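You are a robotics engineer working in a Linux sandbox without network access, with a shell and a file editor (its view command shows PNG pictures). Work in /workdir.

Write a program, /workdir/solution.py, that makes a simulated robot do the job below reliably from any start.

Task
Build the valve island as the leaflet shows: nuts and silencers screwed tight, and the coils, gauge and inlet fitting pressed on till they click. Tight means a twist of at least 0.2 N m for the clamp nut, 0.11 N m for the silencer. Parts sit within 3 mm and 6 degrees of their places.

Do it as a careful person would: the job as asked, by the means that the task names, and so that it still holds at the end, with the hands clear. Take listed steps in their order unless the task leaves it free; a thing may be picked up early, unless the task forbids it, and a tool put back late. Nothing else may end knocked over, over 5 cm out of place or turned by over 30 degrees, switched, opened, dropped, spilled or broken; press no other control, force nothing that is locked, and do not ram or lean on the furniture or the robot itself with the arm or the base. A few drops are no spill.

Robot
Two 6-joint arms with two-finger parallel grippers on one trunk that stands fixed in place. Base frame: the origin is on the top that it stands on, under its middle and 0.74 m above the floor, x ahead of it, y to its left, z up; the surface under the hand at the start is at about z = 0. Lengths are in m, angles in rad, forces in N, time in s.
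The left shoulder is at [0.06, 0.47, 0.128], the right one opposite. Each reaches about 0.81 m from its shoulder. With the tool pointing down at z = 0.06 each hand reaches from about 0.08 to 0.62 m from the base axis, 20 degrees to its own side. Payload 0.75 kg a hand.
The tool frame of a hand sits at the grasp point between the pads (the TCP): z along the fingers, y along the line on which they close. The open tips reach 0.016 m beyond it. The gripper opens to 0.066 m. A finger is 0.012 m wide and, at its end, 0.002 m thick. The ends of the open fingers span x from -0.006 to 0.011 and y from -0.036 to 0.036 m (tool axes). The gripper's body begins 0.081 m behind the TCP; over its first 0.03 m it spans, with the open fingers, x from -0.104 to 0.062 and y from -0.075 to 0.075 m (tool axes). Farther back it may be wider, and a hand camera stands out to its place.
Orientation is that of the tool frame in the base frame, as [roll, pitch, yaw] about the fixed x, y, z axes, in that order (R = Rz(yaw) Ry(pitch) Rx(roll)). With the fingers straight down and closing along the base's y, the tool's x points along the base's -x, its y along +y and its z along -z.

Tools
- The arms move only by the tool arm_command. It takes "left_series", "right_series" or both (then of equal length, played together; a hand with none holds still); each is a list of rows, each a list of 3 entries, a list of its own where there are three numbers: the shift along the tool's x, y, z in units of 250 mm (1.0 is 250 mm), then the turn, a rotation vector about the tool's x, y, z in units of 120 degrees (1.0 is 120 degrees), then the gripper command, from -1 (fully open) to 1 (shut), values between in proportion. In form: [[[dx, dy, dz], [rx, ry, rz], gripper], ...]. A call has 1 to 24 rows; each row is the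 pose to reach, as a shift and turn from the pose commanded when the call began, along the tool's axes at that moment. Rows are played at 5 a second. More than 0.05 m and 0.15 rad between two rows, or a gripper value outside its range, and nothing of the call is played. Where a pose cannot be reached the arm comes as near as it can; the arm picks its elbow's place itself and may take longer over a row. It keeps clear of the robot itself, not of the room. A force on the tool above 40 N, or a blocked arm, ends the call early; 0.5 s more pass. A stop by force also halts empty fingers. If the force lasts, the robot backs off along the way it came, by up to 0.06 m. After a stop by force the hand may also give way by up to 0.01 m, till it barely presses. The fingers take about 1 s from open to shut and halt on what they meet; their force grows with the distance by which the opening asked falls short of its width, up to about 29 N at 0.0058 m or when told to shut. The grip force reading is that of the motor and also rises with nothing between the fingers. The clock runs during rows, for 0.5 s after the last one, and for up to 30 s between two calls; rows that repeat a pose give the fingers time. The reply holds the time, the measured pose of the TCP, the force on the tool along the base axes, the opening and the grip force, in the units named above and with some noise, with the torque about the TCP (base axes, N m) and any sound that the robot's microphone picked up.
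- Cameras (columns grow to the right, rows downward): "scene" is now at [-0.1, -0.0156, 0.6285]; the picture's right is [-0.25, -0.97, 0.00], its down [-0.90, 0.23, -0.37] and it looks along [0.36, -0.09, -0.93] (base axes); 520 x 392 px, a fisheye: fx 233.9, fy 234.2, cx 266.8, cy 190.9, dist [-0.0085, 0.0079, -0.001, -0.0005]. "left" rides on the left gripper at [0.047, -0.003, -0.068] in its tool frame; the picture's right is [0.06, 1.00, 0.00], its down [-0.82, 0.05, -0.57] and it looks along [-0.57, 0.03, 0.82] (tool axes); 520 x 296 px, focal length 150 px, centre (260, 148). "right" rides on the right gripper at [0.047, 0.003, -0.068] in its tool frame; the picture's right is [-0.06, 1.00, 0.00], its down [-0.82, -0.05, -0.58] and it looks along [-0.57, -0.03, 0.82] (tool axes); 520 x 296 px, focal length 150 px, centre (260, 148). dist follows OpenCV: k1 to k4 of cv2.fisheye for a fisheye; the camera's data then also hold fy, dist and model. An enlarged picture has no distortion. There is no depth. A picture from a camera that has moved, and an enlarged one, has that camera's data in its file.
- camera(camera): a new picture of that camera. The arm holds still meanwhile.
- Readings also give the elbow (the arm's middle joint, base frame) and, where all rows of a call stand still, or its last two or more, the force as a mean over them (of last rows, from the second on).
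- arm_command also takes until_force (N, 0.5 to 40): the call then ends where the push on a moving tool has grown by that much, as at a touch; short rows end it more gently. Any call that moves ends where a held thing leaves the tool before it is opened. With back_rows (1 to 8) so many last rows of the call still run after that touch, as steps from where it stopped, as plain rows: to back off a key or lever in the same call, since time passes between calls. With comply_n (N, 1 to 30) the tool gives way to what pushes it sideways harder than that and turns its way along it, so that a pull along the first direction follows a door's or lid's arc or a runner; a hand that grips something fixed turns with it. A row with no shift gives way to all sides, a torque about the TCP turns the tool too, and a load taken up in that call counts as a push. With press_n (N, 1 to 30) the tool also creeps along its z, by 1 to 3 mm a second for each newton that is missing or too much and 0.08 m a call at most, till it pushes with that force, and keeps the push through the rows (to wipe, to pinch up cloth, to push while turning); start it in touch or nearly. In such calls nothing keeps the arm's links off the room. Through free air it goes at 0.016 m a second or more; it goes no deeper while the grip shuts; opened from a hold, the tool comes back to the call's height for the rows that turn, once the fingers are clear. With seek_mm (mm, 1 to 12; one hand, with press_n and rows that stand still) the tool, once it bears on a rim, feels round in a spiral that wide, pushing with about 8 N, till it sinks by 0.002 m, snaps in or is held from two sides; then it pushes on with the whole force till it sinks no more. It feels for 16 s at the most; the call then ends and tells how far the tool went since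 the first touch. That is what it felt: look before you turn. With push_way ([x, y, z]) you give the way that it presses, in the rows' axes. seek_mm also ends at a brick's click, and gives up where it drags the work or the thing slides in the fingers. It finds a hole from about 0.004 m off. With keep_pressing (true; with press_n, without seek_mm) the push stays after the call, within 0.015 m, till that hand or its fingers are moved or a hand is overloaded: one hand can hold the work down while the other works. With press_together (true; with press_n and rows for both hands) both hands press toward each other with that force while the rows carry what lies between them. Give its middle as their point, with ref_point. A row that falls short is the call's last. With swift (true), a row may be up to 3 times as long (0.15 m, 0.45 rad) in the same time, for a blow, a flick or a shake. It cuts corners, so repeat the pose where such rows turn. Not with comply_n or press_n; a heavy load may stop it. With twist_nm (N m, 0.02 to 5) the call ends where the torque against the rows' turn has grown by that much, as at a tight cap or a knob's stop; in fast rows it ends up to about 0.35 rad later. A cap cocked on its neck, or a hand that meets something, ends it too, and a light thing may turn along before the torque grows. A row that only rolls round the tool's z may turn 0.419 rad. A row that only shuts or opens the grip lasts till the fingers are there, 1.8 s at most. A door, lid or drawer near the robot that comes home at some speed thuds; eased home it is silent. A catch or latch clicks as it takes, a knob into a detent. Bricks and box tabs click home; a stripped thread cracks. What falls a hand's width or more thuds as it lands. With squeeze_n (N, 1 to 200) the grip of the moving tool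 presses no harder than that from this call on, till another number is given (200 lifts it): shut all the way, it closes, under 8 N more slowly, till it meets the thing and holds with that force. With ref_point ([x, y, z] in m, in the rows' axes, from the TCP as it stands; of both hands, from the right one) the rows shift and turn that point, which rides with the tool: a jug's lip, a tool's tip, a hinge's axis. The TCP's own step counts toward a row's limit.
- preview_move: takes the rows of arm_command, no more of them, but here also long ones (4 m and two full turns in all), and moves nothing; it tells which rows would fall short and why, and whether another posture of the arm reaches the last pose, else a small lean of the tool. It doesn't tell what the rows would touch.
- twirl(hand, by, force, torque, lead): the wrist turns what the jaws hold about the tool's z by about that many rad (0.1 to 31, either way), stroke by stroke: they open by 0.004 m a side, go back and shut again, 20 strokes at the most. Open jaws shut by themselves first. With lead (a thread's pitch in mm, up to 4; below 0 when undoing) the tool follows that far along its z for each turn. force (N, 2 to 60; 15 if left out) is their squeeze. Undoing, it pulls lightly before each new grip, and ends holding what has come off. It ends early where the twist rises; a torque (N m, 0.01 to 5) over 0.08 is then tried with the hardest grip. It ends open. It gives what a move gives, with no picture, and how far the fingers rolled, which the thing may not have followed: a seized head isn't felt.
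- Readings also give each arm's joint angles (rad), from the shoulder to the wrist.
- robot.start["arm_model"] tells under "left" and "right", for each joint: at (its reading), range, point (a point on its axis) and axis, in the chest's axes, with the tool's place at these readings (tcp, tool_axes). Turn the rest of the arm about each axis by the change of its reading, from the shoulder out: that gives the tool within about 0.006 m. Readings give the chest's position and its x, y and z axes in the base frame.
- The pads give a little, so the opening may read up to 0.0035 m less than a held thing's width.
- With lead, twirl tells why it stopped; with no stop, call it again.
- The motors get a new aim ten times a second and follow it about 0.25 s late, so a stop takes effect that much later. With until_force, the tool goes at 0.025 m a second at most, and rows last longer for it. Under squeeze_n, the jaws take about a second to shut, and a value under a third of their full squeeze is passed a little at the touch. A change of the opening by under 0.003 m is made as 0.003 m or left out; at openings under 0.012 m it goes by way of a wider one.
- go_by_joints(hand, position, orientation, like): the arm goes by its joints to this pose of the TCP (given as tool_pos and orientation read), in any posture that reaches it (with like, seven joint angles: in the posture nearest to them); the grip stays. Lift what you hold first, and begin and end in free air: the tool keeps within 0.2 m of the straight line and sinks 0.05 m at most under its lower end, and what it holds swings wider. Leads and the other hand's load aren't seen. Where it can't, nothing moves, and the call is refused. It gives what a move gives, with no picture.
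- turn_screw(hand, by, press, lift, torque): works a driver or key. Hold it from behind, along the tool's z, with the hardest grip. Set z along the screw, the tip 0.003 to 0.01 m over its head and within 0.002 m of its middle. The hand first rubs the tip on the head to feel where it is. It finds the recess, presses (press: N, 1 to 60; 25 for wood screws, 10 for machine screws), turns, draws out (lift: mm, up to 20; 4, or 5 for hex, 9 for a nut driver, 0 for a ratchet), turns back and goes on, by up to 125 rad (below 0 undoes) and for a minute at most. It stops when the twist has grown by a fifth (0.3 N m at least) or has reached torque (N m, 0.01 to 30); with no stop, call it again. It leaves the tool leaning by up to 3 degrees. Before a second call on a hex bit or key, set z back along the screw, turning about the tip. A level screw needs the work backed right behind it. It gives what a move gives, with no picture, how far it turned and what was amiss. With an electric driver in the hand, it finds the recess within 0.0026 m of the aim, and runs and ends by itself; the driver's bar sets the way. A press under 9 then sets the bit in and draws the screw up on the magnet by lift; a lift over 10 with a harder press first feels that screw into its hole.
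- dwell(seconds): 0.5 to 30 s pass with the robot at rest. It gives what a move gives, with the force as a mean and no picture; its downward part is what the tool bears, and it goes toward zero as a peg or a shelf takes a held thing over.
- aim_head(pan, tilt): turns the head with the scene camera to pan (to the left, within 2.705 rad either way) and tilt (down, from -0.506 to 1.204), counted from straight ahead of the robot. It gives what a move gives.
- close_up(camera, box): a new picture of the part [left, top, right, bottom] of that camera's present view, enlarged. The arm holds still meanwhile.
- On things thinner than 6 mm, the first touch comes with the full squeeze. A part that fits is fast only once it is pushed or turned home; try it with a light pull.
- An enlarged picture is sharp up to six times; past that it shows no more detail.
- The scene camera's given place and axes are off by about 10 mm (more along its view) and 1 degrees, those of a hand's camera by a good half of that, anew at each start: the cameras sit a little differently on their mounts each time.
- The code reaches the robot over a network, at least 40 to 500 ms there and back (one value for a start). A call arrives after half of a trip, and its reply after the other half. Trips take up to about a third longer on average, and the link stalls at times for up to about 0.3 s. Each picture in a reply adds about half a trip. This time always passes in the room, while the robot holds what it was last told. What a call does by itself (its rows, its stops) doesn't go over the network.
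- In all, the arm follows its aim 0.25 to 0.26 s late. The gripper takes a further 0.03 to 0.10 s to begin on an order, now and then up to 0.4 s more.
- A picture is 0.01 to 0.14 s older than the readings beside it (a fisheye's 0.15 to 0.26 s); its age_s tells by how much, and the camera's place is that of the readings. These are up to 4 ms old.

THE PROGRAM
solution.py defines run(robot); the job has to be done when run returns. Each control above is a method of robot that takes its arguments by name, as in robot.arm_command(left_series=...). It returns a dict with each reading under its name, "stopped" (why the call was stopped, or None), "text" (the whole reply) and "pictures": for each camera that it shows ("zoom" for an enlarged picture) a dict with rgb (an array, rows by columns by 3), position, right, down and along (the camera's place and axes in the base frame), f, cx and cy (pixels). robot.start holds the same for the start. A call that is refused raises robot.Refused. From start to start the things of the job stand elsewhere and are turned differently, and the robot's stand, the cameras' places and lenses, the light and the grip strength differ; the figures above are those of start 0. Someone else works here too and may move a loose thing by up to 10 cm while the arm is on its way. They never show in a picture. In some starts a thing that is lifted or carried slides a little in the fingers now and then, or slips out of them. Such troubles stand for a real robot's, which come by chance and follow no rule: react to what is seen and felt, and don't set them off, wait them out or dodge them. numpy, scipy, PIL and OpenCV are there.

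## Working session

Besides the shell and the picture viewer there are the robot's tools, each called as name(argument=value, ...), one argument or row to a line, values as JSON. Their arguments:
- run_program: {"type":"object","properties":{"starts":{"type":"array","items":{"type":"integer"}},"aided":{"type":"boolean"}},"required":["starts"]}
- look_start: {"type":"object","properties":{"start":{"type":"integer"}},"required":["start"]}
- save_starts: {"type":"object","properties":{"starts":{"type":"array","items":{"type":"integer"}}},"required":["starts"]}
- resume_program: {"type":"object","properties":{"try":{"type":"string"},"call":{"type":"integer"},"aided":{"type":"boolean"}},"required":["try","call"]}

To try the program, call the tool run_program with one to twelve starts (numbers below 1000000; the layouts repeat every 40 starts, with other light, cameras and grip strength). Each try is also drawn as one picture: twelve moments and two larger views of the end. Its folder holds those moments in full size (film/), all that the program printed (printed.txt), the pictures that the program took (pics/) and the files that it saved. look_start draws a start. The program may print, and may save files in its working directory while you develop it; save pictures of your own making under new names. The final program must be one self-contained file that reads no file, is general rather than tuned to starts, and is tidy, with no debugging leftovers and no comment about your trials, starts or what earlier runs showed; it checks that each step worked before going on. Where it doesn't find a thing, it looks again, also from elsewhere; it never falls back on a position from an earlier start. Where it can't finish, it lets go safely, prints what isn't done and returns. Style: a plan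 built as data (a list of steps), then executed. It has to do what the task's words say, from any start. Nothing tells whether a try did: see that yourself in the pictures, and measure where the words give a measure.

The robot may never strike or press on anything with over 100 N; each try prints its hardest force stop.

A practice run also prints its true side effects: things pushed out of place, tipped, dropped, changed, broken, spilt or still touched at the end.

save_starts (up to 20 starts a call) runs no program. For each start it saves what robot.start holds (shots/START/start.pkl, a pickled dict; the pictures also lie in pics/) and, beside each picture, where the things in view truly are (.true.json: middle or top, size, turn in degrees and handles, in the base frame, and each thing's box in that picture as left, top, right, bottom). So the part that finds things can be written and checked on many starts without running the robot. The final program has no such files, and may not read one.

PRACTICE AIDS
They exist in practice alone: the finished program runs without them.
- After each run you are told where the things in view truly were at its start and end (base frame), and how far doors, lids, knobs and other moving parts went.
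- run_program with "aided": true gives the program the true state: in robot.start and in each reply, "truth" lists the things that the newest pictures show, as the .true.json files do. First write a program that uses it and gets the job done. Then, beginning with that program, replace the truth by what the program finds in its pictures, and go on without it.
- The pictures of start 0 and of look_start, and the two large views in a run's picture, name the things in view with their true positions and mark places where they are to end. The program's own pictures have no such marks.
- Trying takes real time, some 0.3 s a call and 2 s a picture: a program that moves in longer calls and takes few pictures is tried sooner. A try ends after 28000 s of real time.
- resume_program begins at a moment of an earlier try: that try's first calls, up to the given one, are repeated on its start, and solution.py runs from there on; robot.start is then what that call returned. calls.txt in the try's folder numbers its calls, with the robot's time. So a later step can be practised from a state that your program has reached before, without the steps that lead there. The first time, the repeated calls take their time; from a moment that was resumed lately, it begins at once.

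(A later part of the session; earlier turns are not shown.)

```bash
cd /workdir; ls; wc -l src/*; cat build.sh
```

```text
__pycache__
build.sh
pics
runs
shots
solution.py
src
start0
w
   127 src/10_geometry.py
   239 src/20_shapes.py
   199 src/30_parts.py
   383 src/40_vision.py
   252 src/50_bench.py
   276 src/60_arm.py
   245 src/70_planning.py
   188 src/80_observer.py
   344 src/85_worker.py
    19 src/90_run.py
    45 src/95_dev.py
  2317 total
#!/bin/bash
# build.sh final | dev [extra files]
cd /workdir
if [ "$1" = final ]; then cat src/[1-8]*.py src/90*.py | grep -v '#dev$' > solution.py; else shift; cat src/[1-9]*.py "$@" > solution.py; fi
python3 -m py_compile solution.py && wc -l solution.py
```

```bash
cd /workdir; cat src/10_geometry.py src/20_shapes.py src/30_parts.py
```

```text
"""Builds the valve island with two arms, guided by the head camera and the hand cameras."""
import copy
import itertools
from dataclasses import dataclass, field

import cv2
import numpy as np
from scipy.optimize import least_squares
from scipy.spatial import ConvexHull, cKDTree
from scipy.spatial.transform import Rotation

MM = 1e-3
DEG = np.pi / 180
EX, EY, EZ = np.eye(3)


# ---------------------------------------------------------------- rigid motions

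def rot(vector):
    return cv2.Rodrigues(np.asarray(vector, float))[0]


def rotvec(R):
    return Rotation.from_matrix(R[:3, :3]).as_rotvec()


def pose(R=None, p=(0, 0, 0)):
    T = np.eye(4)
    T[:3, 3] = p
    if R is not None:
        T[:3, :3] = R
    return T


def shift(x=0.0, y=0.0, z=0.0):
    return pose(None, (x, y, z))


def spin(angle, axis=EZ):
    return pose(rot(axis * angle))


def inv(T):
    return pose(T[:3, :3].T, -T[:3, :3].T @ T[:3, 3])


def apply(T, points):
    return np.asarray(points) @ T[:3, :3].T + T[:3, 3]


def twist(x):
    return pose(rot(x[3:]), x[:3])


def untwist(T):
    return np.r_[T[:3, 3], rotvec(T)]


def unit(v):
    return v / (np.linalg.norm(v, axis=-1, keepdims=True) + 1e-12)


def norm(v):
    return float(np.linalg.norm(v))


def wrap(angle, period=2 * np.pi):
    return (angle + period / 2) % period - period / 2


def gap(A, B):
    """Distance and angle between two poses."""
    return norm(A[:3, 3] - B[:3, 3]), norm(rotvec(A[:3, :3].T @ B[:3, :3]))


def swing(a, b):
    """The smallest rotation that takes direction a to direction b."""
    axis = np.cross(a, b)
    return rot(unit(axis) * np.arctan2(norm(axis), np.dot(a, b)))


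def pointing_down(yaw, lean=0.0):
    """Tool axes with the fingers down, leaning forward along the yaw by the given angle."""
    return rot(EZ * yaw) @ rot(-EY * lean) @ np.diag([-1.0, 1.0, -1.0])


# ---------------------------------------------------------------- arm kinematics

UPPER, ELBOW_SET, FORE, HAND = 0.30594, 0.1974, 0.3, 0.1997
JOINT_LOW = np.array([-3.054, -1.815, 0.035, -3.054, -1.833, -3.054])
JOINT_HIGH = np.array([3.054, 1.222, 3.107, 3.054, 2.199, 3.054])
TOOL_AXES = np.array([[0.0, 0, 1], [0, 1, 0], [-1, 0, 0]])


def forward(shoulder, q, full=False):
    """Tool pose for joint angles; with full also the Jacobian, the elbow and the wrist."""
    R1 = rot(EZ * q[0])
    R3 = R1 @ rot(EY * (q[1] + q[2] - np.pi / 2))
    R4 = R3 @ rot(EX * q[3])
    R5 = R4 @ rot(EY * q[4])
    elbow = shoulder + R1 @ [UPPER * np.sin(q[1] + ELBOW_SET), 0, UPPER * np.cos(q[1] + ELBOW_SET)]
    wrist = elbow + FORE * R3[:, 0]
    T = pose(R5 @ rot(EX * q[5]) @ TOOL_AXES, wrist + HAND * R5[:, 0])
    if not full:
        return T
    axes = np.array([EZ, R1[:, 1], R1[:, 1], R3[:, 0], R4[:, 1], R5[:, 0]])
    levers = T[:3, 3] - np.array([shoulder, shoulder, elbow, wrist, wrist, wrist])
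    return T, np.vstack([np.cross(axes, levers).T, axes.T]), elbow, wrist


def inverse(shoulder, T):
    """Elbow-up joint angles for one tool pose or a stack of them; NaN where out of reach."""
    T = np.asarray(T)
    w = T[..., :3, 3] - HAND * T[..., :3, 2] - shoulder
    q1, r, h = np.arctan2(w[..., 1], w[..., 0]), np.hypot(w[..., 0], w[..., 1]), w[..., 2]
    d = np.hypot(r, h)
    with np.errstate(invalid="ignore"):
        lean = np.arctan2(r, h) - np.arccos((UPPER ** 2 + d ** 2 - FORE ** 2) / (2 * UPPER * d))
    pitch = np.arctan2(UPPER * np.cos(lean) - h, r - UPPER * np.sin(lean))
    c1, s1, c, s = np.cos(q1), np.sin(q1), np.cos(pitch), np.sin(pitch)
    R3t = np.stack([np.stack([c1 * c, s1 * c, -s], -1), np.stack([-s1, c1, 0 * c1], -1),
                    np.stack([c1 * s, s1 * s, c], -1)], -2)
    W = R3t @ T[..., :3, :3] @ TOOL_AXES.T
    q2 = lean - ELBOW_SET
    return np.stack([q1, q2, pitch + np.pi / 2 - q2, np.arctan2(W[..., 1, 0], -W[..., 2, 0]),
                     np.arccos(np.clip(W[..., 0, 0], -1, 1)), np.arctan2(W[..., 0, 1], W[..., 0, 2])], -1)


# ---------------------------------------------------------------- shapes

BLUE, RED, BRASS, SINTER, GREEN, BLACK, STEEL = range(7)
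FACES = 14


def circle(n, start=0.0):
    a = start + np.arange(n) * 2 * np.pi / n
    return np.c_[np.cos(a), np.sin(a), np.zeros(n)]


def ball(centre, radius):
    return centre + np.vstack([np.eye(3), -np.eye(3), circle(4, np.pi / 4)]) * radius


def table_of(*columns):
    """Rows made of the first array and further vectors or numbers, repeated as needed."""
    n = len(columns[0])
    return np.hstack([np.broadcast_to(c, (n, np.shape(c)[-1] if np.ndim(c) else 1)) for c in columns])


class Shape:
    """A body of convex pieces, described in millimetres and kept in metres.

    edge:  point, direction, the two face normals, weight, paint
    rod:   point on the axis of a round piece, axis, radius, taper, weight, paint
    skin:  point, normal, area, paint
    solid: the half-spaces of each piece
    pieces: the corners of each piece
    """

    def __init__(self, step=2.0, rolls=False):
        self.step, self.rolls = step, rolls     # one that rolls may lie at any turn about its z
        self.edge, self.rod, self.skin = np.zeros((0, 14)), np.zeros((0, 10)), np.zeros((0, 8))
        self.solid, self.pieces = np.zeros((0, FACES, 4)), []

    def spread(self, length, least=1):
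        n = max(least, int(length / self.step + 0.44))
        return (np.arange(n)[:, None] + 0.5) / n

    def add_edge(self, points, direction, a, b, length, paint):
        rows = table_of(points * MM, direction, a, b, length / len(points), paint)
        self.edge = np.vstack([self.edge, rows])

    def add_skin(self, points, normal, area, paint):
        if len(points):
            self.skin = np.vstack([self.skin, table_of(points * MM, normal, area / len(points), paint)])

    def add_solid(self, normals, offsets, corners):
        self.pieces.append(np.vstack(corners) * MM)
        planes = np.c_[normals, np.asarray(offsets) * MM]
        self.solid = np.concatenate([self.solid, planes[None, np.arange(FACES) % len(planes)]])

    def line(self, a, b, na, nb, paint):
        a, b = np.asarray(a, float), np.asarray(b, float)
        self.add_edge(a + (b - a) * self.spread(norm(b - a), 2), unit(b - a), na, nb, norm(b - a), paint)
        return self

    def lids(self, corners, normals, offsets, z0, z1, paint):
        low, size = corners.min(0), np.ptp(corners, axis=0)
        x, y = np.meshgrid(low[0] + size[0] * self.spread(size[0], 2), low[1] + size[1] * self.spread(size[1], 2))
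        grid = np.c_[x.ravel(), y.ravel(), np.zeros(x.size)]
        inside = (grid @ normals.T <= offsets).all(1)
        for z, up in ((z0, -EZ), (z1, EZ)):
            self.add_skin(grid[inside] + EZ * z, up, size[0] * size[1] * inside.mean(), paint)

    def prism(self, corners, z0, z1, paint):
        sides = np.roll(corners, -1, 0) - corners
        normals = unit(np.cross(sides, EZ))
        offsets = (normals * corners).sum(1)
        for i, (a, side, n) in enumerate(zip(corners, sides, normals)):
            self.line(a + EZ * z1, a + side + EZ * z1, n, EZ, paint)
            self.line(a + EZ * z0, a + side + EZ * z0, n, -EZ, paint)
            self.line(a + EZ * z0, a + EZ * z1, n, normals[i - 1], paint)
            wall = (a + side * self.spread(norm(side)))[:, None] + EZ * (z0 + (z1 - z0) * self.spread(z1 - z0))
            self.add_skin(wall.reshape(-1, 3), n, norm(side) * (z1 - z0), paint)
        self.lids(corners, normals, offsets, z0, z1, paint)
        self.add_solid(np.vstack([normals, EZ, -EZ]), np.r_[offsets, z1, -z0], [corners + EZ * z0, corners + EZ * z1])
        return self

    def box(self, size, z0, z1, paint, at=(0, 0)):
        corners = np.array([[-1, -1], [1, -1], [1, 1], [-1, 1]]) * size / 2 + at
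        return self.prism(np.c_[corners, np.zeros(4)], z0, z1, paint)

    def polygon(self, sides, radius, z0, z1, paint):
        return self.prism(circle(sides) * radius, z0, z1, paint)

    def ring(self, centre, radius, up, paint, rim=False):
        out = circle(len(self.spread(2 * np.pi * radius, 8)))
        self.add_edge(centre + out * radius, np.cross(EZ, out), up, out if rim else up, 2 * np.pi * radius, paint)

    def round(self, radius, z0, z1, paint, at=(0, 0), tip=None, rims=(True, True)):
        """A cylinder or, with the radius of its tip, a cone."""
        tip = radius if tip is None else tip
        centre, t = np.array([*at, 0.0]), self.spread(z1 - z0)
        for shown, z, r, up in zip(rims, (z0, z1), (radius, tip), (-EZ, EZ)):
            if shown:
                self.ring(centre + EZ * z, r, up, paint, rim=True)
        spine, radii = centre + EZ * (z0 + (z1 - z0) * t), radius + (tip - radius) * t
        rows = table_of(spine * MM, EZ, radii * MM, (tip - radius) / (z1 - z0), (z1 - z0) / len(t), paint)
        self.rod = np.vstack([self.rod, rows])
        out = circle(len(self.spread(2 * np.pi * radius, 6)))
        wall = (spine[:, None] + radii[:, None] * out).reshape(-1, 3)
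        self.add_skin(wall, np.tile(out, (len(t), 1)), np.pi * (radius + tip) * (z1 - z0), paint)
        out = circle(12)
        offsets = out @ centre + 0.96 * min(radius, tip)
        self.lids(centre + out * min(radius, tip), out, offsets, z0, z1, paint)
        ends = [centre + out * radius + EZ * z0, centre + out * tip + EZ * z1]
        self.add_solid(np.vstack([out, EZ, -EZ]), np.r_[offsets, z1, -z0], ends)
        return self

    def disc(self, radius, z, paint, at=(0, 0), up=EZ):
        """A round mark or hole in a flat face."""
        centre = np.array([*at, z], float)
        self.ring(centre, radius, up, paint)
        self.skin[(np.linalg.norm(self.skin[:, :3] / MM - centre, axis=1) < radius) & (self.skin[:, 3:6] @ up > 0.9), 7] = paint
        return self

    def hull(self, corners):
        """A piece that only hides and collides."""
        planes = np.unique(ConvexHull(corners).equations.round(5), axis=0)
        self.add_solid(planes[:, :3], -planes[:, 3], [corners])
        return self

    @staticmethod
    def union(members):
        """One shape made of (shape, pose) pairs."""
        whole = Shape()
        for name, vectors in (("edge", 4), ("rod", 2), ("skin", 2)):
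            blocks = [getattr(whole, name)]
            for shape, T in members:
                rows = getattr(shape, name).copy()
                for k in range(0, 3 * vectors, 3):
                    rows[:, k:k + 3] = rows[:, k:k + 3] @ T[:3, :3].T
                rows[:, :3] += T[:3, 3]
                blocks.append(rows)
            setattr(whole, name, np.vstack(blocks))
        whole.solid = np.concatenate([whole.solid] + [moved_solids(shape.solid, T) for shape, T in members])
        whole.pieces = [apply(T, piece) for shape, T in members for piece in shape.pieces]
        return whole

    @property
    def cloud(self):
        return np.vstack([self.edge[:, :3], self.skin[:, :3]])

    def outline(self, eye, up):
        """Edges that face the eye: point, direction, outward direction (zero inside the outline), weight, paint."""
        e = self.edge
        sight = unit(eye - e[:, :3])
        a, b = (sight * e[:, 6:9]).sum(1), (sight * e[:, 9:12]).sum(1)
        fold = 1 - (e[:, 6:9] * e[:, 9:12]).sum(1)
        border = np.minimum(a, b) < 0.06
        weight = e[:, 12] * np.where(border | (fold < 1e-3), 1, 0.6 * fold)
        weight *= np.where(mirrors_bench(e[:, 13], np.maximum(e[:, 6:9] @ up, e[:, 9:12] @ up)), 0.4, 1)
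        rows = np.c_[e[:, :6], (e[:, 6:9] + e[:, 9:12]) * (border & (fold > 1e-3))[:, None], weight, e[:, 13]]
        blocks = [rows[(np.maximum(a, b) > 0.06) & (weight > 0)]]
        r = self.rod
        height = ((eye - r[:, :3]) * r[:, 3:6]).sum(1, keepdims=True)
        across = eye - r[:, :3] - height * r[:, 3:6]
        cos = (r[:, 6:7] + r[:, 7:8] * height) / (np.linalg.norm(across, axis=1, keepdims=True) + 1e-9)
        across = unit(across)
        for side in (-1, 1):
            out = cos * across + side * np.sqrt(np.clip(1 - cos ** 2, 0, 1)) * np.cross(r[:, 3:6], across)
            rows = np.c_[r[:, :3] + out * r[:, 6:7], unit(r[:, 3:6] + out * r[:, 7:8]), out, r[:, 8:]]
            blocks.append(rows[np.abs(cos[:, 0]) < 0.7])
        return np.vstack(blocks)

    def surface(self, eye, up):
        """Skin that faces the eye: point, apparent area, paint."""
        facing = (unit(eye - self.skin[:, :3]) * self.skin[:, 3:6]).sum(1)
        area = self.skin[:, 6] * facing * np.where(mirrors_bench(self.skin[:, 7], self.skin[:, 3:6] @ up), 0.1, 1)
        return np.c_[self.skin[:, :3], area, self.skin[:, 7]][facing > 0.15]


def mirrors_bench(paint, rise):
    """Bare metal that does not face upward takes on the colour of the bench."""
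    return (paint == STEEL) & (rise < 0.45)


def moved_solids(solids, T):
    normals = solids[..., :3] @ T[:3, :3].T
    return np.concatenate([normals, (solids[..., 3] + normals @ T[:3, 3])[..., None]], -1)


def hidden(solids, eye, points, grow=-0.15 * MM):
    """Which points have one of the solids between them and the eye."""
    if not len(solids) or not len(points):
        return np.zeros(len(points), bool)
    normals = solids[..., :3].transpose(1, 0, 2).astype(np.float32)
    room = (solids[..., 3].T + grow - normals @ eye).astype(np.float32)[..., None]
    rate = normals @ (points - eye).T.astype(np.float32)
    t = room / np.where(rate == 0, 1e-12, rate)
    return (np.where(rate < 0, t, 0).max(0).clip(0) < np.where(rate >= 0, t, 1).min(0).clip(None, 1)).any(0)


def distance_to(solids, points):
    """How far each point is outside the nearest solid (at least); negative inside."""
    return (solids[..., :3] @ points.T - solids[..., 3:]).max(1).min(0, initial=1.0)


def mirrored(corners):
    return [np.array(corners, float) * (1, side, 1) for side in (-1, 1)]


def cuboid(xs, ys, zs):
    return np.array(list(itertools.product(xs, ys, zs)), float)


FINGER = np.array([(-1.5, 0, 15.6), (9, 0, 15.6), (-1.5, 2.3, 15.6), (9, 2.3, 15.6), (-25, 6, -50), (31, 6, -50),
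                   (-14, 29, -50), (22, 29, -50), (-25, 6, -80), (31, 6, -80), (-14, 29, -80), (22, 29, -80)])
PALM = [cuboid((-25, 28), (-76, 76), (-104, -78)), cuboid((-35, 35), (-35, 35), (-230, -100)),
        cuboid((25, 64), (-12, 12), (-95, -70)), cuboid((-104, -30), (-24, 24), (-145, -100))]
FINGER_SHAPES = [Shape().hull(corners) for corners in mirrored(FINGER)]
PALM_SOLIDS = np.concatenate([Shape().hull(corners).solid for corners in PALM])


def finger_solids(opening):
    return np.concatenate([moved_solids(f.solid, shift(y=side * opening / 2)) for f, side in zip(FINGER_SHAPES, (-1, 1))])


def hand_pieces(opening):
    return [corners * MM for corners in mirrored(FINGER + EY * opening / 2 / MM) + PALM]


def hand_corners(opening):
    return np.vstack(hand_pieces(opening))


def finger_edges(opening):
    """The three edges of each fingertip that its own camera sees well."""
    shape, n = Shape(1.5), unit(EX - EZ)
    for side in (-1, 1):
        y, flip = opening / 2 / MM, np.array([1, side, 1])
        for a, b in (((8.6, y, 15.3), (-1, y, 15.3)), ((-1, y, 15.3), (-21.2, y + 5.6, -40)),
                     ((8.6, y + 2.1, 15.3), (15.8, y + 17.2, -20))):
            shape.line(a * flip, b * flip, n, n, BLACK)
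    return shape


# ---------------------------------------------------------------- the things of the job
# The manifold's frame: x to the right as seen from its label, y to the rear, origin on its top face.

STATIONS = (-60, -20, 20, 60)
STUDS = ((-92, -14), (92, -14))
REAR_PORTS = ((-137.2, 17.6), (137.2, 17.6))
FRONT_PORTS = ((-137.5, -19.1), (137.5, -19.1))
HOLDER_HOLES = ((-75, 4.9), (-25, 4.9), (25, 4.15), (75, 4.15))
MANIFOLD_TOP, RACK_TOP, HOLDER_TOP = 32, 14, 18


def manifold_shape():
    s = Shape(4).box((310.7, 69.3), -26, 0, STEEL).box((348, 70), -MANIFOLD_TOP, -26, BLACK)
    s.edge[s.edge[:, 2] < -MM, 12] = 0      # its lower edges lie in shadow
    for rear, front, stud in zip(REAR_PORTS, FRONT_PORTS, STUDS):
        s.disc(5.2, 0, STEEL, rear).disc(4, 0, STEEL, front).round(2.7, 0, 60, STEEL, stud)
    for x in STATIONS:
        for y in (-10, 0, 10):
            s.disc(2.35, 0, BLACK, (x, y))
        for y in (-21, 21):
            s.round(2.9, 0, 14.6, STEEL, (x, y), rims=(True, False)).round(2.9, 14.6, 16.2, STEEL, (x, y), 1.7, (False, True))
    return s


def holder_shape():
    s = Shape(4).box((196, 36.4), -HOLDER_TOP, 0, BLACK)
    for x, radius in HOLDER_HOLES:
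        s.disc(radius, 0, BLACK, (x, 0))
    return with_tabs(s, 29, -HOLDER_TOP)


def rack_shape():
    return with_tabs(Shape(4).box((178, 42), -RACK_TOP, 0, BLACK), 32, -RACK_TOP)


def with_tabs(shape, y, z):
    for side in (-1, 1):
        shape.box((22, 22), z, z + 3, STEEL, (0, side * y)).round(5, z + 3, z + 7, STEEL, (0, side * y))
    return shape


def valve_shape(paint):
    return (Shape(2.5).box((24, 58), 0, 32, paint).round(4.5, 32, 53.5, BRASS, (0, 15), rims=(True, False))
            .round(4.5, 53.5, 55, BRASS, (0, 15), tip=3, rims=(False, True)))


def plate_shape(size, height, paint, holes, step):
    s = Shape(step).box(size, 0, height, paint)
    for at, radius in holes:
        s.disc(radius, height, BLACK, at).disc(radius, 0, BLACK, at, -EZ)
    return s


def seal_shape():
    holes = [((0, y), 2.65) for y in (-10, 0, 10)] + [((0, y), 3.3) for y in (-21, 21)]
    return plate_shape((24, 56), 6, GREEN, holes, 2.2)


def bar_shape():
    return plate_shape((208, 18), 10, STEEL, [((x, 0), 3.6) for x, _ in STUDS], 3)


def coil_shape():
    return Shape().box((23, 23), 0, 26, BLACK).disc(7.7, 26, STEEL).disc(4.8, 26, BLACK).disc(4.8, 0, BLACK, up=-EZ)


def nut_shape():
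    return (Shape().round(8, 0, 5, BRASS, rims=(True, False)).polygon(12, 13, 5, 15, BRASS)
            .disc(3.25, 15, BLACK).disc(3.25, 0, BLACK, up=-EZ))


def gauge_shape():
    return (Shape(rolls=True).round(3.9, 0, 12, STEEL, rims=(True, False)).round(6, 12, 20.5, BRASS, rims=(True, False))
            .round(16, 20.5, 35.2, BLACK).round(14.4, 35.2, 36, STEEL, rims=(False, True)).disc(1.55, 36.7, BLACK))


def fitting_shape():
    return (Shape(1.5, rolls=True).round(3, 0, 1.3, STEEL, tip=3.9, rims=(True, False))
            .round(3.9, 1.3, 11, STEEL, rims=(False, False)).polygon(6, 8.5, 11, 19.5, STEEL)
            .round(7, 19.5, 29.6, STEEL, rims=(False, False)).round(7, 29.6, 33.1, BLUE).disc(3.9, 33.1, BLACK))


def silencer_shape():
    return (Shape(1.8, rolls=True).round(3.7, 0, 2.8, BRASS, tip=4.4, rims=(True, False))
            .round(4.6, 2.8, 8, BRASS, rims=(False, False)).polygon(6, 11, 8, 16, BRASS)
            .round(9, 16, 44, SINTER, rims=(False, False)).round(9, 44, 47, SINTER, tip=6.7, rims=(False, True)))


def pinches(points, axes, width, depths, cost=0.0):
    """Ways to hold a part: a point of it between the pads, the closing axis, the width, the point's z in the tool."""
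    return [(np.array(point) * MM, axis, width * MM, depth * MM, cost + 0.1 * i + 0.25 * k)
            for i, point in enumerate(points) for axis in axes for k, depth in enumerate(depths)]


@dataclass(eq=False)
class Kind:
    """A sort of part. Its frame has z up as it is installed, and the origin under its middle."""
    name: str
    shape: Shape
    paint: int          # the colour by which it is first noticed
    rests: list         # directions of its own that may point down when it lies still; the usual one first
    holds: list
    turns: int = 1      # it looks the same after this share of a turn about z
    flips: bool = False  # it is the same upside down
    dial: bool = False  # its needle, which points along x, tells how it is turned

    def __post_init__(self):
        self.cloud = self.shape.cloud
        self.corners = self.cloud[ConvexHull(self.cloud).vertices]
        self.centre = EZ * self.cloud[:, 2].max() / 2
        self.radius = np.linalg.norm(self.corners - self.centre, axis=1).max()
        self.area = self.shape.skin[self.shape.skin[:, 7] == self.paint, 6].sum() / 6
        flips = [np.eye(4)] + [pose(rot(EX * np.pi), 2 * self.centre)] * self.flips
        self.symmetries = [spin(2 * np.pi * k / self.turns) @ F for F in flips for k in range(1 if self.dial else self.turns)]

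    def resting(self, down, yaw, spot):
        """Its pose when it rests with that direction down and its middle over the spot."""
        down = unit(np.asarray(down, float))
        R = rot(EZ * yaw) @ (rot(EX * np.pi) if down[2] > 0.999 else swing(down, -EZ))
        height = ((self.corners - self.centre) @ down).max()
        return pose(R, np.asarray(spot) + EZ * height - R @ self.centre)

    def lowest(self, T):
        """The height of what it rests on; the corners of a hexagon on a round body do not count."""
        return apply(T, self.corners)[:, 2].min() + 1.2 * MM * (self.turns == 6 and abs(T[2, 2]) < 0.5)

    def nearest(self, T, to):
        """Of the poses that look like T, the one turned least from another."""
        return max((T @ S for S in self.symmetries), key=lambda U: np.trace(U[:3, :3].T @ to[:3, :3]))


ALL_ROUND = circle(12)[:6]
VALVE_RESTS = [-EZ, EX, -EX, EY, -EY, (0, -0.49, 0.87)]
VALVE_HOLDS = (pinches([(0, y, 22) for y in (0, 7, -7, 14)], [EX], 24, (4, 11))
               + pinches([(0, 0, 22)], [EY], 58, (4, 11), 1.5) + pinches([(0, -12, 16)], [EZ], 32, (7, 11), 1.0))
KINDS = {k.name: k for k in (
    Kind("blue valve", valve_shape(BLUE), BLUE, VALVE_RESTS, VALVE_HOLDS),
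    Kind("red valve", valve_shape(RED), RED, VALVE_RESTS, VALVE_HOLDS),
    Kind("silver valve", valve_shape(STEEL), STEEL, VALVE_RESTS, VALVE_HOLDS),
    Kind("seal plate", seal_shape(), GREEN, [-EZ, EX],
         pinches([(0, y, 3) for y in (0, 8, -8, 15, -15)], [EX], 24, (13.2,)) + pinches([(0, 0, 3)], [EY], 56, (13.2,), 1.5)
         + pinches([(0, 0, 3)], [EZ], 6, (7,), 1.0), 2, True),
    Kind("clamp bar", bar_shape(), STEEL, [-EZ, EY],
         pinches([(x, 0, 5) for x in (0, 12, -12, 38, -38)], [EY], 18, (11.8, 13.5)) + pinches([(0, 0, 5)], [EZ], 10, (9,), 1.0), 2, True),
    Kind("clamp nut", nut_shape(), BRASS, [-EZ, EZ, circle(12, np.pi / 12)[0]],
         pinches([(0, 0, 10)], circle(12, np.pi / 12)[:6], 25.1, (8.5, 12)), 12),
    Kind("coil", coil_shape(), BLACK, [-EZ, EZ, EX], pinches([(0, 0, 17), (0, 0, 10)], [EX, EY], 23, (5, 10)), 4),
    Kind("silencer", silencer_shape(), SINTER, [EY, EZ],
         pinches([(0, 0, 33), (0, 0, 24)], ALL_ROUND, 18, (4, 8, 11)) + pinches([(0, 0, 12)], ALL_ROUND, 20, (9,), 2), 6),
    Kind("gauge", gauge_shape(), BLACK, [-EZ, EZ, EY, (0, 0.85, -0.52)], pinches([(0, 0, 28)], ALL_ROUND, 32, (6, 10)), 24, dial=True),
    Kind("inlet fitting", fitting_shape(), BLUE, [EY, -EZ, EZ], pinches([(0, 0, 26)], ALL_ROUND, 14, (7, 10, 12)), 6),
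)}
MANIFOLD, HOLDER, RACK = manifold_shape(), holder_shape(), rack_shape()


@dataclass(eq=False)
class Part:
    """One real part and where it is believed to be."""
    kind: Kind
    T: np.ndarray
    score: float = 1.0

    @property
    def middle(self):
        return apply(self.T, self.kind.centre)


@dataclass(frozen=True)
class Step:
    """A part to install: its seat on the manifold (mm), the way it slides to it, and how it is made fast."""
    part: str
    seat: tuple
    slide: float
    finish: str = "lay"     # "lay", "press" or "screw"
    yaw: float = 0.0
    torque: float = 0.0     # the least twist that counts as tight
    thread: float = 0.0     # the share of the slide that it has to be screwed
    in_port: bool = False   # it can stand in its port while the hand takes a new hold

    @property
    def kind(self):
        return KINDS[self.part]

    @property
    def T(self):
        return shift(*np.multiply(self.seat, MM)) @ spin(self.yaw * DEG)


PLAN = (
    [Step("silencer", (*port, -8), 8, "screw", torque=0.11, thread=7, in_port=True) for port in REAR_PORTS]
    + [Step("seal plate", (x, 0, 0), 16.3) for x in STATIONS]
    + [Step(f"{colour} valve", (x, 0, 6), 10.3) for colour, x in zip(("blue", "red", "blue", "silver"), STATIONS)]
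    + [Step("clamp bar", (0, -14, 38), 22)]
    + [Step("clamp nut", (*stud, 48), 12, "screw", torque=0.2, thread=10) for stud in STUDS]
    + [Step("coil", (x, 15, 38), 23, "press") for x in STATIONS]
    + [Step("gauge", (*FRONT_PORTS[0], -12), 12, "press", yaw=225, in_port=True),
       Step("inlet fitting", (*FRONT_PORTS[1], -11), 11, "press", yaw=90, in_port=True)]
)
```

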